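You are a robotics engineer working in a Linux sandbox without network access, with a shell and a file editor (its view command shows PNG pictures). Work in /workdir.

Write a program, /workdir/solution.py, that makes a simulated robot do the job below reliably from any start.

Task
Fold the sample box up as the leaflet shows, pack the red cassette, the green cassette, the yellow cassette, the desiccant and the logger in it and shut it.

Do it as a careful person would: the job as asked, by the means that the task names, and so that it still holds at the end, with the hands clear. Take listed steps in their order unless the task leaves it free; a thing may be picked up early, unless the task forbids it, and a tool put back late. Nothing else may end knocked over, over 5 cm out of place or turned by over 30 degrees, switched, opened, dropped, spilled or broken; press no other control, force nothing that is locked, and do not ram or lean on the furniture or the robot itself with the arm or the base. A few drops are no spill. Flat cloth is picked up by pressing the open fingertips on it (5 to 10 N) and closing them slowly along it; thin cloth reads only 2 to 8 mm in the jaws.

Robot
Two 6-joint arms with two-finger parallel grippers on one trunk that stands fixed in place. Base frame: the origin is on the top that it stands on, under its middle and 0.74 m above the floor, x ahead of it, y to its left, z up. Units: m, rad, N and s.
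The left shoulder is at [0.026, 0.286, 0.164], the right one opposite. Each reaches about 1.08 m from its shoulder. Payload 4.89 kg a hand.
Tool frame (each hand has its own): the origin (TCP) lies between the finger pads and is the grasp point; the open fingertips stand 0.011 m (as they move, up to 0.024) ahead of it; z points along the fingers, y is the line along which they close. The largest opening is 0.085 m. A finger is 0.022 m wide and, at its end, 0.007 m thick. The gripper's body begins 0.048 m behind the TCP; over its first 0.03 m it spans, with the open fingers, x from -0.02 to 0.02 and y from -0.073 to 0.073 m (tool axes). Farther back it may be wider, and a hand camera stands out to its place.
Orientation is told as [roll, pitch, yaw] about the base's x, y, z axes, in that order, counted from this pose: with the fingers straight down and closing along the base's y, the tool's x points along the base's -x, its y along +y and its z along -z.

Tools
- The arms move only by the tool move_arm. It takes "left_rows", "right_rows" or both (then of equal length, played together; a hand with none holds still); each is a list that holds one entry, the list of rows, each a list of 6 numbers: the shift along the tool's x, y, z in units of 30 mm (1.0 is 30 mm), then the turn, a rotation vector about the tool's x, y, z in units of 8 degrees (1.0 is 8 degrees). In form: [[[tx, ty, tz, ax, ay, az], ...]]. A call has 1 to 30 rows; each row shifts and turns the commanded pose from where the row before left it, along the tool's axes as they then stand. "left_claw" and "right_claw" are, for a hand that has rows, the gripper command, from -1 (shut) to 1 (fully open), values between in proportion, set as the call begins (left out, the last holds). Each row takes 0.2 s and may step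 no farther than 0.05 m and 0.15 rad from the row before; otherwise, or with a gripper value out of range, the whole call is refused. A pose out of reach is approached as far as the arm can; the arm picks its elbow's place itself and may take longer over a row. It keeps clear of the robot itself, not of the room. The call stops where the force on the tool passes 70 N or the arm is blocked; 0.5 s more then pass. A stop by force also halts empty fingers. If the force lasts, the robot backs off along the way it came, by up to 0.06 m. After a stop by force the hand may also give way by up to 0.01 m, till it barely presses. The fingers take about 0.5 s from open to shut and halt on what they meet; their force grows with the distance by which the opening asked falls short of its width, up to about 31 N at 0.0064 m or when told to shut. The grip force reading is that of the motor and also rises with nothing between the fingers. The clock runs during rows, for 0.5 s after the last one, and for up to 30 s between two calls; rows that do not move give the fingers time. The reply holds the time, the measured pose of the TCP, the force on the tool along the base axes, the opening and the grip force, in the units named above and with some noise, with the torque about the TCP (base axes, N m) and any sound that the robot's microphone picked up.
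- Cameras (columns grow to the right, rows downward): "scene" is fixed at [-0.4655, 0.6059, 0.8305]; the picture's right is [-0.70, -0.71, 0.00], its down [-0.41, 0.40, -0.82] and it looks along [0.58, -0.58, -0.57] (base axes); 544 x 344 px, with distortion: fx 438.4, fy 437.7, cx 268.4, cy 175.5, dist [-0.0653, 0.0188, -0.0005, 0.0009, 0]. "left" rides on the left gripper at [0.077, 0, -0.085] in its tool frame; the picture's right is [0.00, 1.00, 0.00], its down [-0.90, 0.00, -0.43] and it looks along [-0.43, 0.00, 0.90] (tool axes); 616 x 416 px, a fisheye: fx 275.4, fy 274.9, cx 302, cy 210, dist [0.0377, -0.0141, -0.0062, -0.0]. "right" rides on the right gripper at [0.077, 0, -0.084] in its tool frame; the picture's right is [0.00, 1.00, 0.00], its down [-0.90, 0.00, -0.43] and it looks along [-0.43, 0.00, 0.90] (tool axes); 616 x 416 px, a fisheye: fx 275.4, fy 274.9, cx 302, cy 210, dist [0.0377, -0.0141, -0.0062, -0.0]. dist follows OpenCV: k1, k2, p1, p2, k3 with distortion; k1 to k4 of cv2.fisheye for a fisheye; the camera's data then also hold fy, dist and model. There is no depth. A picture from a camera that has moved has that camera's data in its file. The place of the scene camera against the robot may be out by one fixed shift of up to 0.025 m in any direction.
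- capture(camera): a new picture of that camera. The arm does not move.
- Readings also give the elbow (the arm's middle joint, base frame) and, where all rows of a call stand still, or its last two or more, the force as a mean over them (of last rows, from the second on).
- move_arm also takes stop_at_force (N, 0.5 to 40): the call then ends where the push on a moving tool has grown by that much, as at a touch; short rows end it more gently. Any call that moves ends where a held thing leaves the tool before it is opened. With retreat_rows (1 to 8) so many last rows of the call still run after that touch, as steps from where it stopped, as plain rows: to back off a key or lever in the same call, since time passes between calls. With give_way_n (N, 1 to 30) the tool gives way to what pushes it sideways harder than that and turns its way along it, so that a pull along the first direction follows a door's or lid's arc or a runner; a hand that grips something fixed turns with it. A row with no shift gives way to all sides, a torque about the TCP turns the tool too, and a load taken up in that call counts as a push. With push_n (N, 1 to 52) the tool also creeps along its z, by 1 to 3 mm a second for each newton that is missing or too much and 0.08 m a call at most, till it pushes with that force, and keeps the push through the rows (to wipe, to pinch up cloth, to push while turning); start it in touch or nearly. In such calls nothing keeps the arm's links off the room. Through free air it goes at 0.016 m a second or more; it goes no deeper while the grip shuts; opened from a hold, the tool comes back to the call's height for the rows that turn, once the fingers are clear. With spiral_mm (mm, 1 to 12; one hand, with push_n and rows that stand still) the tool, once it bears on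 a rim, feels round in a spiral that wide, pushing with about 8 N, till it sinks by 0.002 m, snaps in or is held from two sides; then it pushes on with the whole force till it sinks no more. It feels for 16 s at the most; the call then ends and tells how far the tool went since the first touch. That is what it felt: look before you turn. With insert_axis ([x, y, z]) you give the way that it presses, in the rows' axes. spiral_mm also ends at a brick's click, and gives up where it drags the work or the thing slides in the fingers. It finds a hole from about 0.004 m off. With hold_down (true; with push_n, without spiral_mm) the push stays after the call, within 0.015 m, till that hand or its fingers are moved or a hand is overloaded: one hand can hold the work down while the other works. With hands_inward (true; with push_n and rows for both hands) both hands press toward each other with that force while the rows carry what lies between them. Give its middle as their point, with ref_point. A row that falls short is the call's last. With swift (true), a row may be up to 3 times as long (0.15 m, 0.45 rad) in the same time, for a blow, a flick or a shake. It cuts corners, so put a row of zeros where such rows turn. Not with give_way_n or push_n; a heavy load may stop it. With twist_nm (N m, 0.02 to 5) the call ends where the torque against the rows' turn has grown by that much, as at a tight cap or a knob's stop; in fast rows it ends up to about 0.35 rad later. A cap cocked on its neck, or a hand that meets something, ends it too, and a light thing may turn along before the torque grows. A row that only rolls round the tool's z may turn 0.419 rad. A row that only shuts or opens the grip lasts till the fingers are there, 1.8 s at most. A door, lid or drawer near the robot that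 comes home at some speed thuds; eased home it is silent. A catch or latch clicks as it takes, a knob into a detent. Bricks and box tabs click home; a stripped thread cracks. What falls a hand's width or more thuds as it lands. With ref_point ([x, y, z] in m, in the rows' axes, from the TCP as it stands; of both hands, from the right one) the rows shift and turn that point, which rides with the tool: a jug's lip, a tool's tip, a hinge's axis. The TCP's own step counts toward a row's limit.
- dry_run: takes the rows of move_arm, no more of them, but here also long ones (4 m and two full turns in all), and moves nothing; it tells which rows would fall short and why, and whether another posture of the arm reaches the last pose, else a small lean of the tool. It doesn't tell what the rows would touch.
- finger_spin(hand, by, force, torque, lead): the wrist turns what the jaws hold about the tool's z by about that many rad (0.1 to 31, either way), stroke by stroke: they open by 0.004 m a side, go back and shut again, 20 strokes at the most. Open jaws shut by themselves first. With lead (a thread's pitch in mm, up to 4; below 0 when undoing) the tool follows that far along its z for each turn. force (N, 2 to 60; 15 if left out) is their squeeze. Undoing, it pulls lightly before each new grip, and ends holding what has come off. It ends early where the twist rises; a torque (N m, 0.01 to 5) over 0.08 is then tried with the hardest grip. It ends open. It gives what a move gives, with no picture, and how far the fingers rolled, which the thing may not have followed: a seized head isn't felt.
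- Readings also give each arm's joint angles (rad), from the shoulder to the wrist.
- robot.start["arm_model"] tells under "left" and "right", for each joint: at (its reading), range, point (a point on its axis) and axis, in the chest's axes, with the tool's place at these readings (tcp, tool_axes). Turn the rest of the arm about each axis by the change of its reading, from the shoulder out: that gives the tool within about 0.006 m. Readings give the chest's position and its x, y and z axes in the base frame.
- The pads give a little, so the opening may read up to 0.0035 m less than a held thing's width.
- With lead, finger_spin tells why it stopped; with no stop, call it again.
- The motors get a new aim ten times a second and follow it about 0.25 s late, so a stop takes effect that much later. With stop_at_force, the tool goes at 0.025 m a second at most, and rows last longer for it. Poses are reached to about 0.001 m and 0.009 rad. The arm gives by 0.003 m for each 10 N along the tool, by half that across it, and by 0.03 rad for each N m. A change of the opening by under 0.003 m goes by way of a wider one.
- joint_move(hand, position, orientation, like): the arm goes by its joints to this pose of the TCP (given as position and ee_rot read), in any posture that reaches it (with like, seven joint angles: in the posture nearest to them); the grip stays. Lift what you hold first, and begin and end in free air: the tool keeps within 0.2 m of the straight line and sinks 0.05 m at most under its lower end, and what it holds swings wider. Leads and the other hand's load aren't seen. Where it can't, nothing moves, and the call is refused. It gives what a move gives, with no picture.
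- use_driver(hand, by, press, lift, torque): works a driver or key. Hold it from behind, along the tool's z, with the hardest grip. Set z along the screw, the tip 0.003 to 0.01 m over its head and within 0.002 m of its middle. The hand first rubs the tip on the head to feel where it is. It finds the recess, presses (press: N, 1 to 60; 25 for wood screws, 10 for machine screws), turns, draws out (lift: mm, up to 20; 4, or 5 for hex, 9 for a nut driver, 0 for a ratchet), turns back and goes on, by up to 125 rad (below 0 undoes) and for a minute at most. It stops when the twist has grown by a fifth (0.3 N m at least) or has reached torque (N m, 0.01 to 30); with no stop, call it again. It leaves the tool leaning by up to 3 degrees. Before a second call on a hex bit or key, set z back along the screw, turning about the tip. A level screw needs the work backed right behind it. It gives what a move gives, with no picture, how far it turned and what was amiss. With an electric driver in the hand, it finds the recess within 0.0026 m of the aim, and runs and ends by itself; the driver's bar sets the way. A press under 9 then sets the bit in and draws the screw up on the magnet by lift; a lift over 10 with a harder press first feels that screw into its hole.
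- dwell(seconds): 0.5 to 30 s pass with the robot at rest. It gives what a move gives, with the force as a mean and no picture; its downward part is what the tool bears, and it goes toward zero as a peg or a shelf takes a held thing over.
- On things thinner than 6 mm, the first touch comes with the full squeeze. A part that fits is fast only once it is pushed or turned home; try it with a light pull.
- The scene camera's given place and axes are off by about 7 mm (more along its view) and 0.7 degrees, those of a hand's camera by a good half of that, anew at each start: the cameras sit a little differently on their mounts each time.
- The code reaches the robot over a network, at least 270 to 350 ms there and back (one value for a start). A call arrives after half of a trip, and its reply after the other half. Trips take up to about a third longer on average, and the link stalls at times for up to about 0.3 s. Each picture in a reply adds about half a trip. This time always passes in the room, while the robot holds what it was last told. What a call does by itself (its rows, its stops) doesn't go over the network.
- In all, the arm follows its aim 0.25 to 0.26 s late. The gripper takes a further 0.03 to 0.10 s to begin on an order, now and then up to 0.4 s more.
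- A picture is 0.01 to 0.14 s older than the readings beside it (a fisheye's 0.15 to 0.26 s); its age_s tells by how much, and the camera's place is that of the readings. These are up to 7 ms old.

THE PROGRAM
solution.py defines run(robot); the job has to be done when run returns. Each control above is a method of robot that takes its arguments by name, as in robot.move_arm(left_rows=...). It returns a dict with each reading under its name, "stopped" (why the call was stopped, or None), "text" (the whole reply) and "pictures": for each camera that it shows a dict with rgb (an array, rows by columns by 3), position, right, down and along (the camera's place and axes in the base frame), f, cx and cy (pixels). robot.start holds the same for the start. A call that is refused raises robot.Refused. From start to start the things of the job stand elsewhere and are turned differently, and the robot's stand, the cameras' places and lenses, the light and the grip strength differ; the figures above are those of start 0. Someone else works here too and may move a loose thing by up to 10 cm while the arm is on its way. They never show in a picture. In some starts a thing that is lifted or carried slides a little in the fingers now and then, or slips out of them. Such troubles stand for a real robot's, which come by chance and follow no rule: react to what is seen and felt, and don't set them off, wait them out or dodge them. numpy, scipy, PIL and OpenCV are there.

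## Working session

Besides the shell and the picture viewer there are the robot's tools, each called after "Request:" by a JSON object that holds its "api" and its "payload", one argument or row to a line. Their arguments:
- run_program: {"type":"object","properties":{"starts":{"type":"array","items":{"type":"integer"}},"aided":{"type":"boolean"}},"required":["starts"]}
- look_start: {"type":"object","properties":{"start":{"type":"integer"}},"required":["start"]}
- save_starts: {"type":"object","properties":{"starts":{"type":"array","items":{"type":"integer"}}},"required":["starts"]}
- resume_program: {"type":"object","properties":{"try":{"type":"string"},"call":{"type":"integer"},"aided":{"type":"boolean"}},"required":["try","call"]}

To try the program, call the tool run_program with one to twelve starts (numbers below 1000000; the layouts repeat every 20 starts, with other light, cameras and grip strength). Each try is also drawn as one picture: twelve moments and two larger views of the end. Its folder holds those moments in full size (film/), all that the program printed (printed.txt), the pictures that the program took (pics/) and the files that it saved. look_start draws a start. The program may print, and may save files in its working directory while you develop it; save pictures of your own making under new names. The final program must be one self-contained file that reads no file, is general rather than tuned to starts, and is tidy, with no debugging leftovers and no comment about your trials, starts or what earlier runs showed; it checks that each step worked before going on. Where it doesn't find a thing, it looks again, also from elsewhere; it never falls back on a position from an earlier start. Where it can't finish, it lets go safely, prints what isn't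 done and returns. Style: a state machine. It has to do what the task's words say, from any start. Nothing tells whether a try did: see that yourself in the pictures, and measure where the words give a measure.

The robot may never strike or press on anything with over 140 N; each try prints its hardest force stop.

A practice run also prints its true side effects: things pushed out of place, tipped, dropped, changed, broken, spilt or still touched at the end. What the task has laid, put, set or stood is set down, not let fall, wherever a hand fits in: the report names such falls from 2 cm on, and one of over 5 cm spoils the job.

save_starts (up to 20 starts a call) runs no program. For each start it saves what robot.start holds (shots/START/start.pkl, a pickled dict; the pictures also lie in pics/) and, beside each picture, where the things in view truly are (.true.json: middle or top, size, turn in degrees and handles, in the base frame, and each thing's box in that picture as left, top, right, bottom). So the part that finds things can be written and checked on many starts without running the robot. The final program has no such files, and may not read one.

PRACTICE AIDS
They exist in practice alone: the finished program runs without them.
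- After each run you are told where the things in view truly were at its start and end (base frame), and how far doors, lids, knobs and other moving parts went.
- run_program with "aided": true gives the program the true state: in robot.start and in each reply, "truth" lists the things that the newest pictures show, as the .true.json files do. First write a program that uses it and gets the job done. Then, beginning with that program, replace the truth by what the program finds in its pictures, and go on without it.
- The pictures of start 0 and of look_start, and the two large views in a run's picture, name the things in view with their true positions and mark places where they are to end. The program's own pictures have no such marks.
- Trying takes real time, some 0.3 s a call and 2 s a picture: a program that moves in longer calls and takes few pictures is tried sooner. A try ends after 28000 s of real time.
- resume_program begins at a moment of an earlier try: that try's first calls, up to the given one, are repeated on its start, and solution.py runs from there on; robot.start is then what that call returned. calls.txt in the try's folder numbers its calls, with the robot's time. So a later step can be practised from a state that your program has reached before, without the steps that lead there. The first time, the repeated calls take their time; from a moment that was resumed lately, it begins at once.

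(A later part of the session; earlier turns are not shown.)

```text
start 110: the program ran to its end; ended at 1188 s after 507 calls; force stops 0; side effects: none; picture: runs/087_start110/film.png
truly, at the start (base frame, m): sample box middle [0.2, -0.25, 0.002], turned 177.0 degrees; red cassette middle [0.479, 0.24, 0.016], turned 9.0 degrees; sample box inside top [0.2, -0.252, 0.003], turned 177.0 degrees; green cassette middle [0.296, 0.186, 0.016], turned 145.0 degrees; yellow cassette middle [0.265, -0.022, 0.016], turned 72.0 degrees; desiccant middle [0.304, 0.11, 0.015], turned 74.0 degrees; logger middle [0.556, 0.135, 0.01], turned -51.0 degrees; leaflet middle [0.454, -0.285, 0.133], turned -90.0 degrees; spare beaker middle [0.518, -0.005, 0.048], turned -93.0 degrees; salt pot middle [0.459, 0.115, 0.03], turned -79.0 degrees; weighing dish middle [0.579, 0.275, 0.012], turned -95.0 degrees; sample box left front ear middle [0.313, -0.144, 0.002], turned to -0.0 degrees (shut 90.0, open 0.0); sample box left side middle [0.307, -0.256, 0.002], turned to 0.0 degrees (shut 90.0, open 0.0); sample box left back ear middle [0.301, -0.367, 0.002], turned to 0.0 degrees (shut 90.0, open 0.0); sample box wall top middle [0.208, -0.11, 0.002], turned to -0.0 degrees (shut 90.0, open 0.0); sample box front wall middle [0.206, -0.139, 0.002], turned to -0.0 degrees (shut 90.0, open 0.0)
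truly, at the end (base frame, m): sample box wall top middle [0.177, 0.189, 0.052], turned to 89.1 degrees (shut 90.0, open 0.0); sample box lid middle [0.177, 0.098, 0.05], turned to 93.2 degrees (shut 90.0, open 0.0); sample box left lid wing middle [0.253, 0.101, 0.031], turned to 93.5 degrees (shut 90.0, open 0.0); sample box lid flap middle [0.177, 0.18, 0.029], turned to 86.5 degrees (shut 90.0, open 0.0); sample box front wall middle [0.177, 0.192, 0.027], turned to 89.4 degrees (shut 90.0, open 0.0); sample box inner wall middle [0.177, 0.185, 0.027], turned to 90.1 degrees (shut 90.0, open 0.0); sample box left side middle [0.259, 0.105, 0.027], turned to 89.8 degrees (shut 90.0, open 0.0); sample box back wall middle [0.177, 0.017, 0.027], turned to 87.5 degrees (shut 90.0, open 0.0); leaflet middle [0.454, -0.285, 0.133], turned -90.0 degrees; sample box right side middle [0.095, 0.105, 0.027], turned to 89.4 degrees (shut 90.0, open 0.0); salt pot middle [0.459, 0.115, 0.03], turned -79.0 degrees; spare beaker middle [0.518, -0.005, 0.048], turned -93.0 degrees; weighing dish middle [0.579, 0.275, 0.012], turned -95.0 degrees
truly, parts that move: sample box left front ear turns from 90 (shut) to 0 (open) degrees: -0 at the start, -0 to 164.9 on the way, 89.6 at the end; sample box left side turns from 90 (shut) to 0 (open) degrees: 0 at the start, 0 to 130.3 on the way, 89.8 at the end; sample box left back ear turns from 90 (shut) to 0 (open) degrees: 0 at the start, 0 to 164.6 on the way, 89.4 at the end; sample box wall top turns from 90 (shut) to 0 (open) degrees: -0 at the start, -0 to 98.2 on the way, 89.1 at the end; sample box front wall turns from 90 (shut) to 0 (open) degrees: -0 at the start, -0.1 to 90.5 on the way, 89.4 at the end; sample box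 inner wall turns from 90 (shut) to 0 (open) degrees: 0 at the start, 0 to 110.2 on the way, 90.1 at the end; sample box back wall turns from 90 (shut) to 0 (open) degrees: -0 at the start, -0.6 to 90.5 on the way, 87.5 at the end; sample box right front ear turns from 90 (shut) to 0 (open) degrees: -0 at the start, -0 to 162.6 on the way, 89.6 at the end
The box is folded, packed and shut.

start 111: the program ran to its end; ended at 1104 s after 478 calls; force stops 0; side effects: none; picture: runs/087_start111/film.png
truly, at the start (base frame, m): sample box middle [0.149, -0.244, 0.002], turned -163.0 degrees; red cassette middle [0.44, 0.359, 0.016], turned -123.0 degrees; sample box inside top [0.149, -0.246, 0.003], turned -163.0 degrees; green cassette middle [0.416, 0.028, 0.016], turned -44.0 degrees; yellow cassette middle [0.335, 0.054, 0.016], turned -41.0 degrees; desiccant middle [0.335, 0.224, 0.015], turned 68.0 degrees; logger middle [0.575, 0.084, 0.01], turned 126.0 degrees; leaflet middle [0.48, -0.339, 0.133], turned -89.0 degrees; weighing dish middle [0.579, 0.275, 0.012], turned -95.0 degrees; salt pot middle [0.459, 0.115, 0.03], turned -79.0 degrees; spare beaker middle [0.518, -0.005, 0.048], turned -93.0 degrees; sample box left back ear middle [0.283, -0.32, 0.002], turned to 0.0 degrees (shut 90.0, open 0.0); sample box left side middle [0.251, -0.213, 0.002], turned to 0.0 degrees (shut 90.0, open 0.0); sample box left lid wing middle [0.306, -0.428, 0.002], turned to 0.0 degrees (shut 90.0, open 0.0)
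truly, at the end (base frame, m): sample box wall top middle [0.175, 0.189, 0.051], turned to 91.7 degrees (shut 90.0, open 0.0); sample box lid flap middle [0.175, 0.18, 0.03], turned to 86.9 degrees (shut 90.0, open 0.0); sample box lid middle [0.176, 0.098, 0.051], turned to 92.8 degrees (shut 90.0, open 0.0); sample box left lid wing middle [0.252, 0.102, 0.032], turned to 92.3 degrees (shut 90.0, open 0.0); sample box front wall middle [0.175, 0.192, 0.027], turned to 89.4 degrees (shut 90.0, open 0.0); sample box inner wall middle [0.175, 0.185, 0.027], turned to 87.5 degrees (shut 90.0, open 0.0); sample box left side middle [0.257, 0.105, 0.027], turned to 89.9 degrees (shut 90.0, open 0.0); sample box back wall middle [0.176, 0.017, 0.027], turned to 87.5 degrees (shut 90.0, open 0.0); sample box right lid wing middle [0.1, 0.101, 0.032], turned to 93.1 degrees (shut 90.0, open 0.0); sample box right side middle [0.094, 0.105, 0.027], turned to 89.5 degrees (shut 90.0, open 0.0); salt pot middle [0.459, 0.115, 0.03], turned -79.0 degrees; spare beaker middle [0.518, -0.005, 0.048], turned -93.0 degrees; leaflet middle [0.48, -0.339, 0.133], turned -89.0 degrees; weighing dish middle [0.579, 0.275, 0.012], turned -95.0 degrees
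truly, parts that move: sample box left back ear turns from 90 (shut) to 0 (open) degrees: 0 at the start, 0 to 162.6 on the way, 89.4 at the end; sample box left side turns from 90 (shut) to 0 (open) degrees: 0 at the start, 0 to 128.5 on the way, 89.9 at the end; sample box left lid wing turns from 90 (shut) to 0 (open) degrees: 0 at the start, 0 to 157.9 on the way, 92.3 at the end; sample box left front ear turns from 90 (shut) to 0 (open) degrees: -0 at the start, -0 to 163.1 on the way, 89.6 at the end; sample box front wall turns from 90 (shut) to 0 (open) degrees: -0 at the start, -0 to 90.5 on the way, 89.4 at the end; sample box wall top turns from 90 (shut) to 0 (open) degrees: -0 at the start, -0 to 97.7 on the way, 91.7 at the end; sample box inner wall turns from 90 (shut) to 0 (open) degrees: 0 at the start, 0 to 109.1 on the way, 87.5 at the end; sample box right front ear turns from 90 (shut) to 0 (open) degrees: -0 at the start, -0 to 164.6 on the way, 89.6 at the end
The box is folded, packed and shut.
```

```bash
cd /workdir && cat > dev/packed.py <<'E'
import sys,glob,cv2,numpy as np
ims=[]
for run in sorted(glob.glob(f'/workdir/runs/{sys.argv[1]}*')):
    fs=sorted(f for f in glob.glob(run+'/pics/*.png'))
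    back=int(sys.argv[2]) if len(sys.argv)>2 else 7
    row=[]
    for f in (fs[-back],fs[-2]):
        im=cv2.imread(f); im=im[10:310,150:470] if f==fs[-back] else im[90:390,150:470]; im=np.ascontiguousarray(im)
        cv2.putText(im,run.split('_')[-1]+' '+f.split('/')[-1][:-4],(5,20),0,0.55,(0,0,255),2); row.append(im)
    ims.append(np.hstack(row))
while len(ims)%3: ims.append(ims[0]*0)
cv2.imwrite('/workdir/v/a.png',np.vstack([np.hstack(ims[i:i+3]) for i in range(0,len(ims),3)]))
E
python dev/packed.py 087
```

```text
(no output)
```

View /workdir/v/a.png

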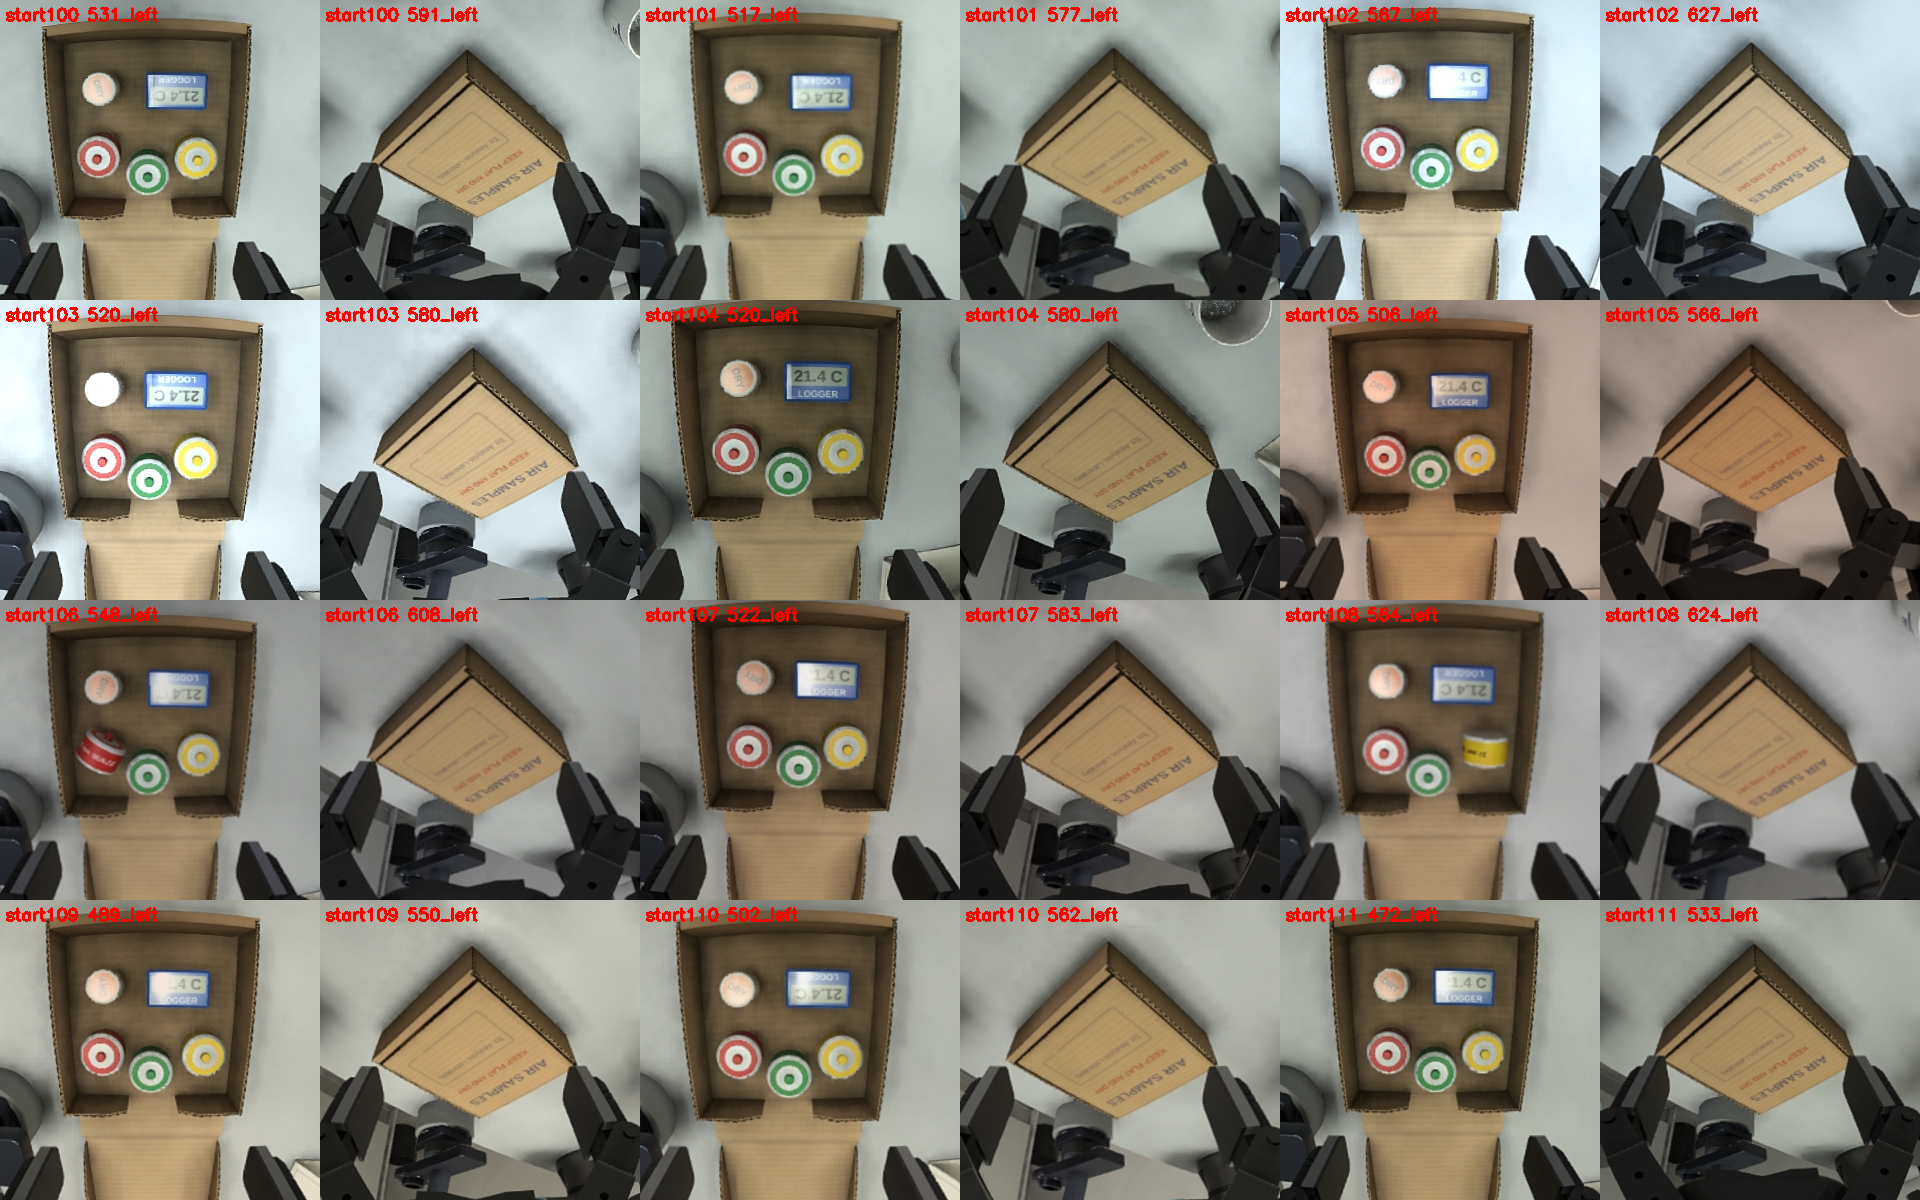

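```bash
cd /workdir; cat src/*.py | cmp - solution.py && echo same; wc solution.py; grep -n "open(\|import \|pickle\|truth" solution.py
```

```text
same
 1617  9540 82502 solution.py
8:import re
10:import cv2
11:import numpy as np
12:from scipy import ndimage
13:from scipy.spatial.transform import Rotation
```

Request:
{"api": "run_program", "payload": {
  "starts": [112,113,114,115,116,117,118,119]
}}

```text
start 112: the program ran to its end; ended at 1130 s after 478 calls; force stops 0; side effects: none; picture: runs/088_start112/film.png
truly, at the start (base frame, m): sample box middle [0.093, -0.239, 0.002], turned 166.0 degrees; red cassette middle [0.38, 0.258, 0.016], turned 163.0 degrees; green cassette middle [0.509, 0.063, 0.016], turned 14.0 degrees; yellow cassette middle [0.325, -0.023, 0.016], turned -95.0 degrees; desiccant middle [0.545, -0.055, 0.015], turned -33.0 degrees; logger middle [0.345, 0.158, 0.01], turned -144.0 degrees; leaflet middle [0.382, -0.36, 0.133], turned -94.0 degrees; weighing dish middle [0.529, 0.225, 0.012], turned -95.0 degrees; spare beaker middle [0.468, -0.055, 0.048], turned -93.0 degrees; salt pot middle [0.409, 0.065, 0.03], turned -79.0 degrees; sample box left front ear middle [0.223, -0.155, 0.002], turned to -0.0 degrees (shut 90.0, open 0.0); sample box left side middle [0.197, -0.264, 0.002], turned to 0.0 degrees (shut 90.0, open 0.0); sample box left back ear middle [0.17, -0.372, 0.002], turned to 0.0 degrees (shut 90.0, open 0.0)
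truly, at the end (base frame, m): sample box wall top middle [0.174, 0.188, 0.051], turned to 92.0 degrees (shut 90.0, open 0.0); sample box lid middle [0.175, 0.098, 0.051], turned to 92.9 degrees (shut 90.0, open 0.0); sample box lid flap middle [0.174, 0.18, 0.03], turned to 86.8 degrees (shut 90.0, open 0.0); sample box left lid wing middle [0.251, 0.101, 0.032], turned to 91.7 degrees (shut 90.0, open 0.0); sample box front wall middle [0.174, 0.192, 0.027], turned to 89.4 degrees (shut 90.0, open 0.0); sample box inner wall middle [0.174, 0.185, 0.027], turned to 87.2 degrees (shut 90.0, open 0.0); sample box left side middle [0.256, 0.105, 0.027], turned to 89.8 degrees (shut 90.0, open 0.0); sample box back wall middle [0.175, 0.017, 0.027], turned to 87.5 degrees (shut 90.0, open 0.0); spare beaker middle [0.463, -0.049, 0.048], turned -92.0 degrees; salt pot middle [0.409, 0.065, 0.03], turned -79.0 degrees; sample box right side middle [0.093, 0.105, 0.027], turned to 90.2 degrees (shut 90.0, open 0.0); leaflet middle [0.385, -0.36, 0.133], turned -93.0 degrees; weighing dish middle [0.529, 0.225, 0.012], turned -95.0 degrees
truly, parts that move: sample box left front ear turns from 90 (shut) to 0 (open) degrees: -0 at the start, -0.1 to 163.4 on the way, 89.6 at the end; sample box left side turns from 90 (shut) to 0 (open) degrees: 0 at the start, 0 to 129.7 on the way, 89.8 at the end; sample box left back ear turns from 90 (shut) to 0 (open) degrees: 0 at the start, 0 to 163.1 on the way, 89.4 at the end; sample box wall top turns from 90 (shut) to 0 (open) degrees: -0 at the start, -0 to 99 on the way, 92 at the end; sample box inner wall turns from 90 (shut) to 0 (open) degrees: 0 at the start, 0 to 109.9 on the way, 87.2 at the end; sample box front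 wall turns from 90 (shut) to 0 (open) degrees: -0 at the start, -0 to 90.5 on the way, 89.4 at the end; sample box right front ear turns from 90 (shut) to 0 (open) degrees: -0 at the start, -0 to 164 on the way, 89.6 at the end; sample box right side turns from 90 (shut) to 0 (open) degrees: 0 at the start, 0 to 128.4 on the way, 90.2 at the end
The box is folded, packed and shut.

start 113: the program ran to its end; ended at 1198 s after 510 calls; force stops 1, the hardest at 70 N; side effects: none; picture: runs/088_start113/film.png
truly, at the start (base frame, m): sample box middle [0.191, -0.213, 0.002], turned 174.0 degrees; red cassette middle [0.397, 0.074, 0.016], turned 12.0 degrees; sample box inside top [0.191, -0.215, 0.003], turned 174.0 degrees; green cassette middle [0.227, 0.189, 0.016], turned 30.0 degrees; yellow cassette middle [0.384, 0.243, 0.016], turned -166.0 degrees; desiccant middle [0.606, 0.063, 0.015], turned 25.0 degrees; logger middle [0.358, 0.156, 0.01], turned -140.0 degrees; leaflet middle [0.464, -0.27, 0.133], turned -107.0 degrees; salt pot middle [0.459, 0.165, 0.03], turned -79.0 degrees; weighing dish middle [0.579, 0.325, 0.012], turned -95.0 degrees; spare beaker middle [0.518, 0.045, 0.048], turned -93.0 degrees; sample box left side middle [0.297, -0.225, 0.002], turned to 0.0 degrees (shut 90.0, open 0.0); sample box left front ear middle [0.309, -0.114, 0.002], turned to -0.0 degrees (shut 90.0, open 0.0); sample box left back ear middle [0.284, -0.336, 0.002], turned to 0.0 degrees (shut 90.0, open 0.0)
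truly, at the end (base frame, m): sample box middle [0.174, 0.109, 0.002], turned -180.0 degrees; sample box wall top middle [0.173, 0.193, 0.051], turned to 91.6 degrees (shut 90.0, open 0.0); sample box lid middle [0.174, 0.102, 0.051], turned to 92.9 degrees (shut 90.0, open 0.0); sample box lid flap middle [0.173, 0.184, 0.03], turned to 86.8 degrees (shut 90.0, open 0.0); sample box left lid wing middle [0.25, 0.106, 0.032], turned to 92.4 degrees (shut 90.0, open 0.0); sample box front wall middle [0.173, 0.196, 0.027], turned to 89.4 degrees (shut 90.0, open 0.0); sample box inner wall middle [0.173, 0.189, 0.027], turned to 87.6 degrees (shut 90.0, open 0.0); sample box left side middle [0.255, 0.11, 0.027], turned to 89.4 degrees (shut 90.0, open 0.0); sample box back wall middle [0.174, 0.022, 0.027], turned to 87.5 degrees (shut 90.0, open 0.0); leaflet middle [0.464, -0.27, 0.133], turned -107.0 degrees; salt pot middle [0.459, 0.165, 0.03], turned -79.0 degrees; sample box right side middle [0.092, 0.109, 0.027], turned to 89.4 degrees (shut 90.0, open 0.0); spare beaker middle [0.518, 0.045, 0.048], turned -93.0 degrees; weighing dish middle [0.579, 0.325, 0.012], turned -95.0 degrees
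truly, parts that move: sample box left side turns from 90 (shut) to 0 (open) degrees: 0 at the start, 0 to 130.5 on the way, 89.4 at the end; sample box left front ear turns from 90 (shut) to 0 (open) degrees: -0 at the start, -0 to 164.1 on the way, 89.6 at the end; sample box left back ear turns from 90 (shut) to 0 (open) degrees: 0 at the start, 0 to 162.2 on the way, 89.4 at the end; sample box front wall turns from 90 (shut) to 0 (open) degrees: -0 at the start, -0 to 90.5 on the way, 89.4 at the end; sample box wall top turns from 90 (shut) to 0 (open) degrees: -0 at the start, -0 to 98.2 on the way, 91.6 at the end; sample box inner wall turns from 90 (shut) to 0 (open) degrees: 0 at the start, 0 to 108.5 on the way, 87.6 at the end; sample box right front ear turns from 90 (shut) to 0 (open) degrees: -0 at the start, -0 to 166.6 on the way, 89.6 at the end; sample box right side turns from 90 (shut) to 0 (open) degrees: 0 at the start, 0 to 124.5 on the way, 89.4 at the end
raise_front_wall: stopped in row 3 (left hand): the force on the tool passed its limit at 70 N (the readings are from after the stop); the commanded pose is now the measured one
The box is folded, packed and shut.

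start 114: the program ran to its end; ended at 1198 s after 505 calls; force stops 0; side effects: none; picture: runs/088_start114/film.png
truly, at the start (base frame, m): sample box middle [0.154, -0.231, 0.002], turned 167.0 degrees; red cassette middle [0.355, 0.098, 0.016], turned 43.0 degrees; green cassette middle [0.491, -0.096, 0.016], turned -139.0 degrees; yellow cassette middle [0.412, 0.221, 0.016], turned 124.0 degrees; desiccant middle [0.361, -0.088, 0.015], turned -46.0 degrees; logger middle [0.247, 0.071, 0.01], turned -126.0 degrees; leaflet middle [0.458, -0.4, 0.133], turned -90.0 degrees; spare beaker middle [0.518, -0.005, 0.048], turned -93.0 degrees; salt pot middle [0.459, 0.115, 0.03], turned -79.0 degrees; weighing dish middle [0.579, 0.275, 0.012], turned -95.0 degrees; sample box left side middle [0.258, -0.255, 0.002], turned to 0.0 degrees (shut 90.0, open 0.0); sample box left back ear middle [0.233, -0.364, 0.002], turned to 0.0 degrees (shut 90.0, open 0.0); sample box left front ear middle [0.283, -0.146, 0.002], turned to -0.0 degrees (shut 90.0, open 0.0); sample box left lid wing middle [0.198, -0.469, 0.002], turned to 0.0 degrees (shut 90.0, open 0.0)
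truly, at the end (base frame, m): sample box middle [0.176, 0.104, 0.002], turned -180.0 degrees; sample box wall top middle [0.175, 0.188, 0.052], turned to 89.5 degrees (shut 90.0, open 0.0); sample box lid flap middle [0.175, 0.18, 0.031], turned to 87.1 degrees (shut 90.0, open 0.0); sample box lid middle [0.176, 0.097, 0.051], turned to 92.6 degrees (shut 90.0, open 0.0); sample box left lid wing middle [0.252, 0.101, 0.032], turned to 92.7 degrees (shut 90.0, open 0.0); sample box front wall middle [0.175, 0.191, 0.027], turned to 89.4 degrees (shut 90.0, open 0.0); sample box inner wall middle [0.175, 0.184, 0.027], turned to 89.7 degrees (shut 90.0, open 0.0); sample box left side middle [0.257, 0.105, 0.027], turned to 89.3 degrees (shut 90.0, open 0.0); sample box back wall middle [0.176, 0.017, 0.027], turned to 87.5 degrees (shut 90.0, open 0.0); sample box right side middle [0.094, 0.104, 0.027], turned to 89.3 degrees (shut 90.0, open 0.0); salt pot middle [0.459, 0.115, 0.03], turned -79.0 degrees; spare beaker middle [0.518, -0.005, 0.048], turned -93.0 degrees; leaflet middle [0.458, -0.4, 0.133], turned -90.0 degrees; weighing dish middle [0.579, 0.275, 0.012], turned -95.0 degrees
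truly, parts that move: sample box left side turns from 90 (shut) to 0 (open) degrees: 0 at the start, 0 to 128.2 on the way, 89.3 at the end; sample box left back ear turns from 90 (shut) to 0 (open) degrees: 0 at the start, 0 to 160.3 on the way, 89.5 at the end; sample box left front ear turns from 90 (shut) to 0 (open) degrees: -0 at the start, -0 to 161.7 on the way, 89.6 at the end; sample box left lid wing turns from 90 (shut) to 0 (open) degrees: 0 at the start, 0 to 158.8 on the way, 92.7 at the end; sample box wall top turns from 90 (shut) to 0 (open) degrees: -0 at the start, -0 to 97.6 on the way, 89.5 at the end; sample box front wall turns from 90 (shut) to 0 (open) degrees: -0 at the start, -0.1 to 90.5 on the way, 89.4 at the end; sample box inner wall turns from 90 (shut) to 0 (open) degrees: 0 at the start, 0 to 110.4 on the way, 89.7 at the end; sample box right side turns from 90 (shut) to 0 (open) degrees: 0 at the start, 0 to 128.1 on the way, 89.3 at the end
The box is folded, packed and shut.

start 115: the program ran to its end; ended at 1318 s after 566 calls; force stops 0; side effects: none; picture: runs/088_start115/film.png
truly, at the start (base frame, m): sample box middle [0.165, -0.211, 0.002], turned 145.0 degrees; red cassette middle [0.573, 0.12, 0.016], turned 3.0 degrees; sample box inside top [0.164, -0.212, 0.003], turned 145.0 degrees; green cassette middle [0.35, 0.283, 0.016], turned -133.0 degrees; yellow cassette middle [0.349, 0.184, 0.016], turned -158.0 degrees; desiccant middle [0.243, 0.11, 0.015], turned -149.0 degrees; logger middle [0.16, 0.085, 0.01], turned 161.0 degrees; spare beaker middle [0.518, -0.005, 0.048], turned -93.0 degrees; weighing dish middle [0.579, 0.275, 0.012], turned -95.0 degrees; leaflet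 middle [0.508, -0.349, 0.133], turned -89.0 degrees; salt pot middle [0.459, 0.115, 0.03], turned -79.0 degrees; sample box left front ear middle [0.316, -0.179, 0.002], turned to -0.0 degrees (shut 90.0, open 0.0); sample box inner wall middle [0.261, -0.073, 0.002], turned to -0.0 degrees (shut 90.0, open 0.0); sample box wall top middle [0.245, -0.096, 0.002], turned to -0.0 degrees (shut 90.0, open 0.0); sample box front wall middle [0.229, -0.119, 0.002], turned to -0.0 degrees (shut 90.0, open 0.0)
truly, at the end (base frame, m): sample box middle [0.175, 0.103, 0.002], turned -180.0 degrees; sample box wall top middle [0.175, 0.186, 0.052], turned to 85.4 degrees (shut 90.0, open 0.0); sample box lid middle [0.175, 0.096, 0.051], turned to 92.7 degrees (shut 90.0, open 0.0); sample box lid flap middle [0.175, 0.178, 0.03], turned to 87.0 degrees (shut 90.0, open 0.0); sample box left lid wing middle [0.252, 0.099, 0.032], turned to 91.4 degrees (shut 90.0, open 0.0); sample box inner wall middle [0.175, 0.182, 0.027], turned to 93.8 degrees (shut 90.0, open 0.0); sample box front wall middle [0.175, 0.19, 0.027], turned to 89.4 degrees (shut 90.0, open 0.0); sample box left side middle [0.257, 0.103, 0.027], turned to 89.6 degrees (shut 90.0, open 0.0); sample box back wall middle [0.176, 0.015, 0.027], turned to 87.5 degrees (shut 90.0, open 0.0); sample box right side middle [0.094, 0.102, 0.027], turned to 89.3 degrees (shut 90.0, open 0.0); salt pot middle [0.459, 0.115, 0.03], turned -79.0 degrees; spare beaker middle [0.518, -0.005, 0.048], turned -93.0 degrees; leaflet middle [0.508, -0.349, 0.133], turned -89.0 degrees; weighing dish middle [0.579, 0.275, 0.012], turned -95.0 degrees
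truly, parts that move: sample box left front ear turns from 90 (shut) to 0 (open) degrees: -0 at the start, -0 to 160.6 on the way, 89.6 at the end; sample box inner wall turns from 90 (shut) to 0 (open) degrees: -0 at the start, -1.5 to 132.1 on the way, 93.8 at the end; sample box wall top turns from 90 (shut) to 0 (open) degrees: -0 at the start, -0 to 90 on the way, 85.4 at the end; sample box front wall turns from 90 (shut) to 0 (open) degrees: -0 at the start, -0.1 to 95.7 on the way, 89.4 at the end; sample box left side turns from 90 (shut) to 0 (open) degrees: -0 at the start, -0 to 130.7 on the way, 89.6 at the end; sample box right front ear turns from 90 (shut) to 0 (open) degrees: -0 at the start, -0 to 164.8 on the way, 89.6 at the end; sample box right side turns from 90 (shut) to 0 (open) degrees: 0 at the start, 0 to 125.7 on the way, 89.3 at the end; sample box back wall turns from 90 (shut) to 0 (open) degrees: -0 at the start, -0.1 to 90.5 on the way, 87.5 at the end
raise_front_wall: not folded far enough: front wall
The box is folded, packed and shut.

start 116: the program ran to its end; ended at 1220 s after 508 calls; force stops 0; side effects: none; picture: runs/088_start116/film.png
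truly, at the start (base frame, m): sample box middle [0.1, -0.197, 0.002], turned 146.0 degrees; red cassette middle [0.424, 0.288, 0.016], turned -178.0 degrees; sample box inside top [0.099, -0.199, 0.003], turned 146.0 degrees; green cassette middle [0.33, 0.047, 0.016], turned -79.0 degrees; yellow cassette middle [0.323, -0.029, 0.016], turned 163.0 degrees; desiccant middle [0.241, 0.223, 0.015], turned 35.0 degrees; logger middle [0.245, 0.0, 0.01], turned -55.0 degrees; leaflet middle [0.471, -0.271, 0.133], turned -91.0 degrees; salt pot middle [0.409, 0.165, 0.03], turned -79.0 degrees; spare beaker middle [0.468, 0.045, 0.048], turned -93.0 degrees; weighing dish middle [0.529, 0.325, 0.012], turned -95.0 degrees; sample box left front ear middle [0.252, -0.164, 0.002], turned to -0.0 degrees (shut 90.0, open 0.0); sample box left side middle [0.189, -0.257, 0.002], turned to -0.0 degrees (shut 90.0, open 0.0); sample box inner wall middle [0.194, -0.058, 0.002], turned to -0.0 degrees (shut 90.0, open 0.0); sample box wall top middle [0.179, -0.081, 0.002], turned to -0.0 degrees (shut 90.0, open 0.0); sample box front wall middle [0.163, -0.105, 0.002], turned to -0.0 degrees (shut 90.0, open 0.0)
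truly, at the end (base frame, m): sample box middle [0.175, 0.11, 0.002], turned -180.0 degrees; sample box wall top middle [0.175, 0.194, 0.052], turned to 89.1 degrees (shut 90.0, open 0.0); sample box lid flap middle [0.175, 0.185, 0.032], turned to 87.4 degrees (shut 90.0, open 0.0); sample box lid middle [0.175, 0.103, 0.052], turned to 92.2 degrees (shut 90.0, open 0.0); sample box left lid wing middle [0.251, 0.107, 0.033], turned to 91.0 degrees (shut 90.0, open 0.0); sample box front wall middle [0.175, 0.197, 0.027], turned to 89.4 degrees (shut 90.0, open 0.0); sample box inner wall middle [0.175, 0.19, 0.027], turned to 90.0 degrees (shut 90.0, open 0.0); sample box left side middle [0.257, 0.11, 0.027], turned to 89.2 degrees (shut 90.0, open 0.0); salt pot middle [0.409, 0.165, 0.03], turned -79.0 degrees; sample box back wall middle [0.175, 0.022, 0.027], turned to 87.4 degrees (shut 90.0, open 0.0); leaflet middle [0.471, -0.271, 0.133], turned -91.0 degrees; sample box right side middle [0.093, 0.11, 0.027], turned to 90.4 degrees (shut 90.0, open 0.0); spare beaker middle [0.468, 0.045, 0.048], turned -93.0 degrees; weighing dish middle [0.529, 0.325, 0.012], turned -95.0 degrees
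truly, parts that move: sample box left front ear turns from 90 (shut) to 0 (open) degrees: -0 at the start, -0 to 161.1 on the way, 89.6 at the end; sample box left side turns from 90 (shut) to 0 (open) degrees: -0 at the start, -0 to 130.4 on the way, 89.2 at the end; sample box inner wall turns from 90 (shut) to 0 (open) degrees: -0 at the start, -0 to 109.8 on the way, 90 at the end; sample box wall top turns from 90 (shut) to 0 (open) degrees: -0 at the start, -0 to 99 on the way, 89.1 at the end; sample box front wall turns from 90 (shut) to 0 (open) degrees: -0 at the start, -0 to 93.8 on the way, 89.4 at the end; sample box right front ear turns from 90 (shut) to 0 (open) degrees: -0 at the start, -0 to 164.3 on the way, 89.6 at the end; sample box right side turns from 90 (shut) to 0 (open) degrees: 0 at the start, 0 to 128.6 on the way, 90.4 at the end; sample box back wall turns from 90 (shut) to 0 (open) degrees: -0 at the start, -0.5 to 90.5 on the way, 87.4 at the end
The box is folded, packed and shut.

start 117: the program ran to its end; ended at 1270 s after 534 calls; force stops 0; side effects: none; picture: runs/088_start117/film.png
truly, at the start (base frame, m): sample box middle [0.202, -0.196, 0.002], turned -168.0 degrees; red cassette middle [0.285, 0.248, 0.016], turned 138.0 degrees; sample box inside top [0.203, -0.197, 0.003], turned -168.0 degrees; green cassette middle [0.381, 0.025, 0.016], turned 82.0 degrees; yellow cassette middle [0.1, 0.103, 0.016], turned 149.0 degrees; desiccant middle [0.611, -0.01, 0.015], turned 17.0 degrees; logger middle [0.587, 0.164, 0.01], turned 20.0 degrees; leaflet middle [0.472, -0.314, 0.133], turned -84.0 degrees; salt pot middle [0.459, 0.165, 0.03], turned -79.0 degrees; weighing dish middle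 [0.579, 0.325, 0.012], turned -95.0 degrees; spare beaker middle [0.518, 0.045, 0.048], turned -93.0 degrees; sample box left side middle [0.307, -0.173, 0.002], turned to 0.0 degrees (shut 90.0, open 0.0); sample box left back ear middle [0.33, -0.281, 0.002], turned to 0.0 degrees (shut 90.0, open 0.0); sample box left front ear middle [0.282, -0.063, 0.002], turned to -0.0 degrees (shut 90.0, open 0.0); sample box left lid wing middle [0.344, -0.391, 0.002], turned to 0.0 degrees (shut 90.0, open 0.0); sample box back wall middle [0.227, -0.305, 0.002], turned to -0.0 degrees (shut 90.0, open 0.0)
truly, at the end (base frame, m): sample box wall top middle [0.177, 0.19, 0.052], turned to 90.1 degrees (shut 90.0, open 0.0); sample box lid middle [0.176, 0.099, 0.05], turned to 93.2 degrees (shut 90.0, open 0.0); sample box lid flap middle [0.177, 0.182, 0.029], turned to 86.5 degrees (shut 90.0, open 0.0); sample box left lid wing middle [0.253, 0.102, 0.031], turned to 91.6 degrees (shut 90.0, open 0.0); sample box front wall middle [0.177, 0.193, 0.027], turned to 89.4 degrees (shut 90.0, open 0.0); sample box inner wall middle [0.177, 0.186, 0.027], turned to 89.1 degrees (shut 90.0, open 0.0); sample box left side middle [0.258, 0.106, 0.027], turned to 89.7 degrees (shut 90.0, open 0.0); sample box back wall middle [0.176, 0.019, 0.027], turned to 87.5 degrees (shut 90.0, open 0.0); salt pot middle [0.459, 0.165, 0.03], turned -79.0 degrees; sample box right side middle [0.095, 0.107, 0.027], turned to 89.3 degrees (shut 90.0, open 0.0); leaflet middle [0.472, -0.314, 0.133], turned -84.0 degrees; spare beaker middle [0.518, 0.045, 0.048], turned -93.0 degrees; weighing dish middle [0.579, 0.325, 0.012], turned -95.0 degrees
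truly, parts that move: sample box left side turns from 90 (shut) to 0 (open) degrees: 0 at the start, 0 to 128 on the way, 89.7 at the end; sample box left back ear turns from 90 (shut) to 0 (open) degrees: 0 at the start, 0 to 163.8 on the way, 89.4 at the end; sample box left front ear turns from 90 (shut) to 0 (open) degrees: -0 at the start, -0 to 161.7 on the way, 89.6 at the end; sample box left lid wing turns from 90 (shut) to 0 (open) degrees: 0 at the start, 0 to 156.3 on the way, 91.6 at the end; sample box back wall turns from 90 (shut) to 0 (open) degrees: -0 at the start, -0.2 to 90.5 on the way, 87.5 at the end; sample box front wall turns from 90 (shut) to 0 (open) degrees: -0 at the start, -0 to 90.5 on the way, 89.4 at the end; sample box wall top turns from 90 (shut) to 0 (open) degrees: -0 at the start, -0 to 97.5 on the way, 90.1 at the end; sample box inner wall turns from 90 (shut) to 0 (open) degrees: 0 at the start, -0.4 to 109.9 on the way, 89.1 at the end
The box is folded, packed and shut.

start 118: the program ran to its end; ended at 1191 s after 502 calls; force stops 0; side effects: none; picture: runs/088_start118/film.png
truly, at the start (base frame, m): sample box middle [0.177, -0.224, 0.002], turned 156.0 degrees; red cassette middle [0.383, 0.092, 0.016], turned -117.0 degrees; sample box inside top [0.176, -0.226, 0.003], turned 156.0 degrees; green cassette middle [0.599, 0.077, 0.016], turned 144.0 degrees; yellow cassette middle [0.246, 0.077, 0.016], turned 26.0 degrees; desiccant middle [0.365, 0.222, 0.015], turned 15.0 degrees; logger middle [0.46, 0.248, 0.01], turned -109.0 degrees; leaflet middle [0.466, -0.286, 0.133], turned -85.0 degrees; sample box left front ear middle [0.32, -0.164, 0.002], turned to -0.0 degrees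 (shut 90.0, open 0.0); spare beaker middle [0.518, -0.005, 0.048], turned -93.0 degrees; sample box left side middle [0.275, -0.267, 0.002], turned to 0.0 degrees (shut 90.0, open 0.0); salt pot middle [0.459, 0.115, 0.03], turned -79.0 degrees; weighing dish middle [0.579, 0.275, 0.012], turned -95.0 degrees; sample box wall top middle [0.234, -0.096, 0.002], turned to -0.0 degrees (shut 90.0, open 0.0); sample box front wall middle [0.222, -0.122, 0.002], turned to -0.0 degrees (shut 90.0, open 0.0); sample box inner wall middle [0.245, -0.07, 0.002], turned to 0.0 degrees (shut 90.0, open 0.0)
truly, at the end (base frame, m): sample box middle [0.176, 0.103, 0.002], turned 180.0 degrees; sample box wall top middle [0.176, 0.187, 0.052], turned to 90.4 degrees (shut 90.0, open 0.0); sample box lid flap middle [0.176, 0.179, 0.03], turned to 86.9 degrees (shut 90.0, open 0.0); sample box lid middle [0.176, 0.096, 0.051], turned to 92.8 degrees (shut 90.0, open 0.0); sample box left lid wing middle [0.252, 0.099, 0.032], turned to 92.1 degrees (shut 90.0, open 0.0); sample box front wall middle [0.176, 0.19, 0.027], turned to 89.4 degrees (shut 90.0, open 0.0); sample box inner wall middle [0.176, 0.183, 0.027], turned to 88.8 degrees (shut 90.0, open 0.0); sample box left side middle [0.258, 0.103, 0.027], turned to 89.3 degrees (shut 90.0, open 0.0); sample box back wall middle [0.175, 0.016, 0.027], turned to 87.5 degrees (shut 90.0, open 0.0); sample box right side middle [0.094, 0.104, 0.027], turned to 89.3 degrees (shut 90.0, open 0.0); leaflet middle [0.466, -0.286, 0.133], turned -85.0 degrees; salt pot middle [0.459, 0.115, 0.03], turned -79.0 degrees; spare beaker middle [0.518, -0.005, 0.048], turned -93.0 degrees; weighing dish middle [0.579, 0.275, 0.012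], turned -95.0 degrees
truly, parts that move: sample box left front ear turns from 90 (shut) to 0 (open) degrees: -0 at the start, -0 to 162.9 on the way, 89.6 at the end; sample box left side turns from 90 (shut) to 0 (open) degrees: 0 at the start, 0 to 130.4 on the way, 89.3 at the end; sample box wall top turns from 90 (shut) to 0 (open) degrees: -0 at the start, -0 to 97.6 on the way, 90.4 at the end; sample box front wall turns from 90 (shut) to 0 (open) degrees: -0 at the start, -0 to 94.4 on the way, 89.4 at the end; sample box inner wall turns from 90 (shut) to 0 (open) degrees: 0 at the start, 0 to 109.6 on the way, 88.8 at the end; sample box right front ear turns from 90 (shut) to 0 (open) degrees: -0 at the start, -0 to 163.1 on the way, 89.6 at the end; sample box right side turns from 90 (shut) to 0 (open) degrees: 0 at the start, 0 to 126.2 on the way, 89.3 at the end; sample box back wall turns from 90 (shut) to 0 (open) degrees: -0 at the start, -0.4 to 90.5 on the way, 87.5 at the end
The box is folded, packed and shut.

start 119: the program ran to its end; ended at 1299 s after 553 calls; force stops 0; side effects: none; picture: runs/088_start119/film.png
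truly, at the start (base frame, m): sample box middle [0.143, -0.179, 0.002], turned 145.0 degrees; red cassette middle [0.552, 0.275, 0.016], turned 75.0 degrees; sample box inside top [0.142, -0.18, 0.003], turned 145.0 degrees; green cassette middle [0.208, 0.334, 0.016], turned -88.0 degrees; yellow cassette middle [0.267, 0.227, 0.016], turned -78.0 degrees; desiccant middle [0.404, 0.043, 0.015], turned -24.0 degrees; logger middle [0.093, 0.11, 0.01], turned 111.0 degrees; salt pot middle [0.459, 0.215, 0.03], turned -79.0 degrees; spare beaker middle [0.518, 0.095, 0.048], turned -93.0 degrees; leaflet middle [0.443, -0.24, 0.133], turned -84.0 degrees; weighing dish middle [0.579, 0.375, 0.012], turned -95.0 degrees; sample box left front ear middle [0.294, -0.148, 0.002], turned to -0.0 degrees (shut 90.0, open 0.0); sample box inner wall middle [0.24, -0.042, 0.002], turned to -0.0 degrees (shut 90.0, open 0.0); sample box wall top middle [0.223, -0.064, 0.002], turned to -0.0 degrees (shut 90.0, open 0.0); sample box front wall middle [0.207, -0.088, 0.002], turned to -0.0 degrees (shut 90.0, open 0.0)
truly, at the end (base frame, m): sample box middle [0.176, 0.107, 0.002], turned -179.0 degrees; sample box wall top middle [0.175, 0.19, 0.051], turned to 91.6 degrees (shut 90.0, open 0.0); sample box lid middle [0.176, 0.099, 0.052], turned to 92.2 degrees (shut 90.0, open 0.0); sample box lid flap middle [0.175, 0.182, 0.032], turned to 87.4 degrees (shut 90.0, open 0.0); sample box left lid wing middle [0.251, 0.104, 0.033], turned to 94.2 degrees (shut 90.0, open 0.0); sample box front wall middle [0.174, 0.193, 0.027], turned to 89.4 degrees (shut 90.0, open 0.0); sample box left side middle [0.257, 0.108, 0.027], turned to 89.4 degrees (shut 90.0, open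 0.0); sample box inner wall middle [0.175, 0.186, 0.027], turned to 87.6 degrees (shut 90.0, open 0.0); leaflet middle [0.443, -0.24, 0.133], turned -84.0 degrees; sample box back wall middle [0.177, 0.019, 0.027], turned to 87.5 degrees (shut 90.0, open 0.0); salt pot middle [0.459, 0.215, 0.03], turned -79.0 degrees; sample box right lid wing middle [0.101, 0.102, 0.033], turned to 96.6 degrees (shut 90.0, open 0.0); sample box right side middle [0.094, 0.106, 0.027], turned to 89.4 degrees (shut 90.0, open 0.0); spare beaker middle [0.518, 0.095, 0.048], turned -93.0 degrees
truly, parts that move: sample box left front ear turns from 90 (shut) to 0 (open) degrees: -0 at the start, -0 to 164 on the way, 89.6 at the end; sample box inner wall turns from 90 (shut) to 0 (open) degrees: -0 at the start, -0 to 108.9 on the way, 87.6 at the end; sample box wall top turns from 90 (shut) to 0 (open) degrees: -0 at the start, -0 to 97.7 on the way, 91.6 at the end; sample box front wall turns from 90 (shut) to 0 (open) degrees: -0 at the start, -0.2 to 90.5 on the way, 89.4 at the end; sample box left side turns from 90 (shut) to 0 (open) degrees: -0 at the start, -0 to 127.7 on the way, 89.4 at the end; sample box right front ear turns from 90 (shut) to 0 (open) degrees: -0 at the start, -0 to 163.1 on the way, 89.6 at the end; sample box right side turns from 90 (shut) to 0 (open) degrees: 0 at the start, 0 to 127.2 on the way, 89.4 at the end; sample box back wall turns from 90 (shut) to 0 (open) degrees: -0 at the start, -0.6 to 90.5 on the way, 87.5 at the end
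The box is folded, packed and shut.
```

```bash
cd /workdir; python dev/packed.py 088; for s in 112 113 115; do echo == $s; cat runs/088_start$s/printed.txt; done; grep -n -i "stop\|passed" runs/088_start113/calls.txt | head; ls runs/088_start113 runs/088_start113/pics | head -80
```

```text
== 112
The box is folded, packed and shut.
== 113
raise_front_wall: stopped in row 3 (left hand): the force on the tool passed its limit at 70 N (the readings are from after the stop); the commanded pose is now the measured one
The box is folded, packed and shut.
== 115
raise_front_wall: not folded far enough: front wall
The box is folded, packed and shut.
runs/088_start113:
calls.txt
film
film.png
pics
printed.txt
solution.py

runs/088_start113/pics:
000_left.json
000_left.png
000_right.json
000_right.png
000_scene.json
000_scene.png
004_right.json
004_right.png
007_right.json
007_right.png
009_right.json
009_right.png
013_left.json
013_left.png
016_left.json
016_left.png
018_left.json
018_left.png
021_left.json
021_left.png
023_left.json
023_left.png
026_left.json
026_left.png
028_left.json
028_left.png
031_left.json
031_left.png
033_left.json
033_left.png
036_left.json
036_left.png
039_left.json
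039_left.png
044_left.json
044_left.png
065_left.json
065_left.png
066_right.json
066_right.png
074_left.json
074_left.png
079_left.json
079_left.png
080_right.json
080_right.png
087_left.json
087_left.png
092_left.json
092_left.png
093_right.json
093_right.png
098_left.json
098_left.png
118_left.json
118_left.png
119_right.json
119_right.png
130_left.json
130_left.png
131_right.json
131_right.png
137_right.json
137_right.png
157_left.json
157_left.png
158_right.json
158_right.png
168_left.json
168_left.png
169_right.json
```

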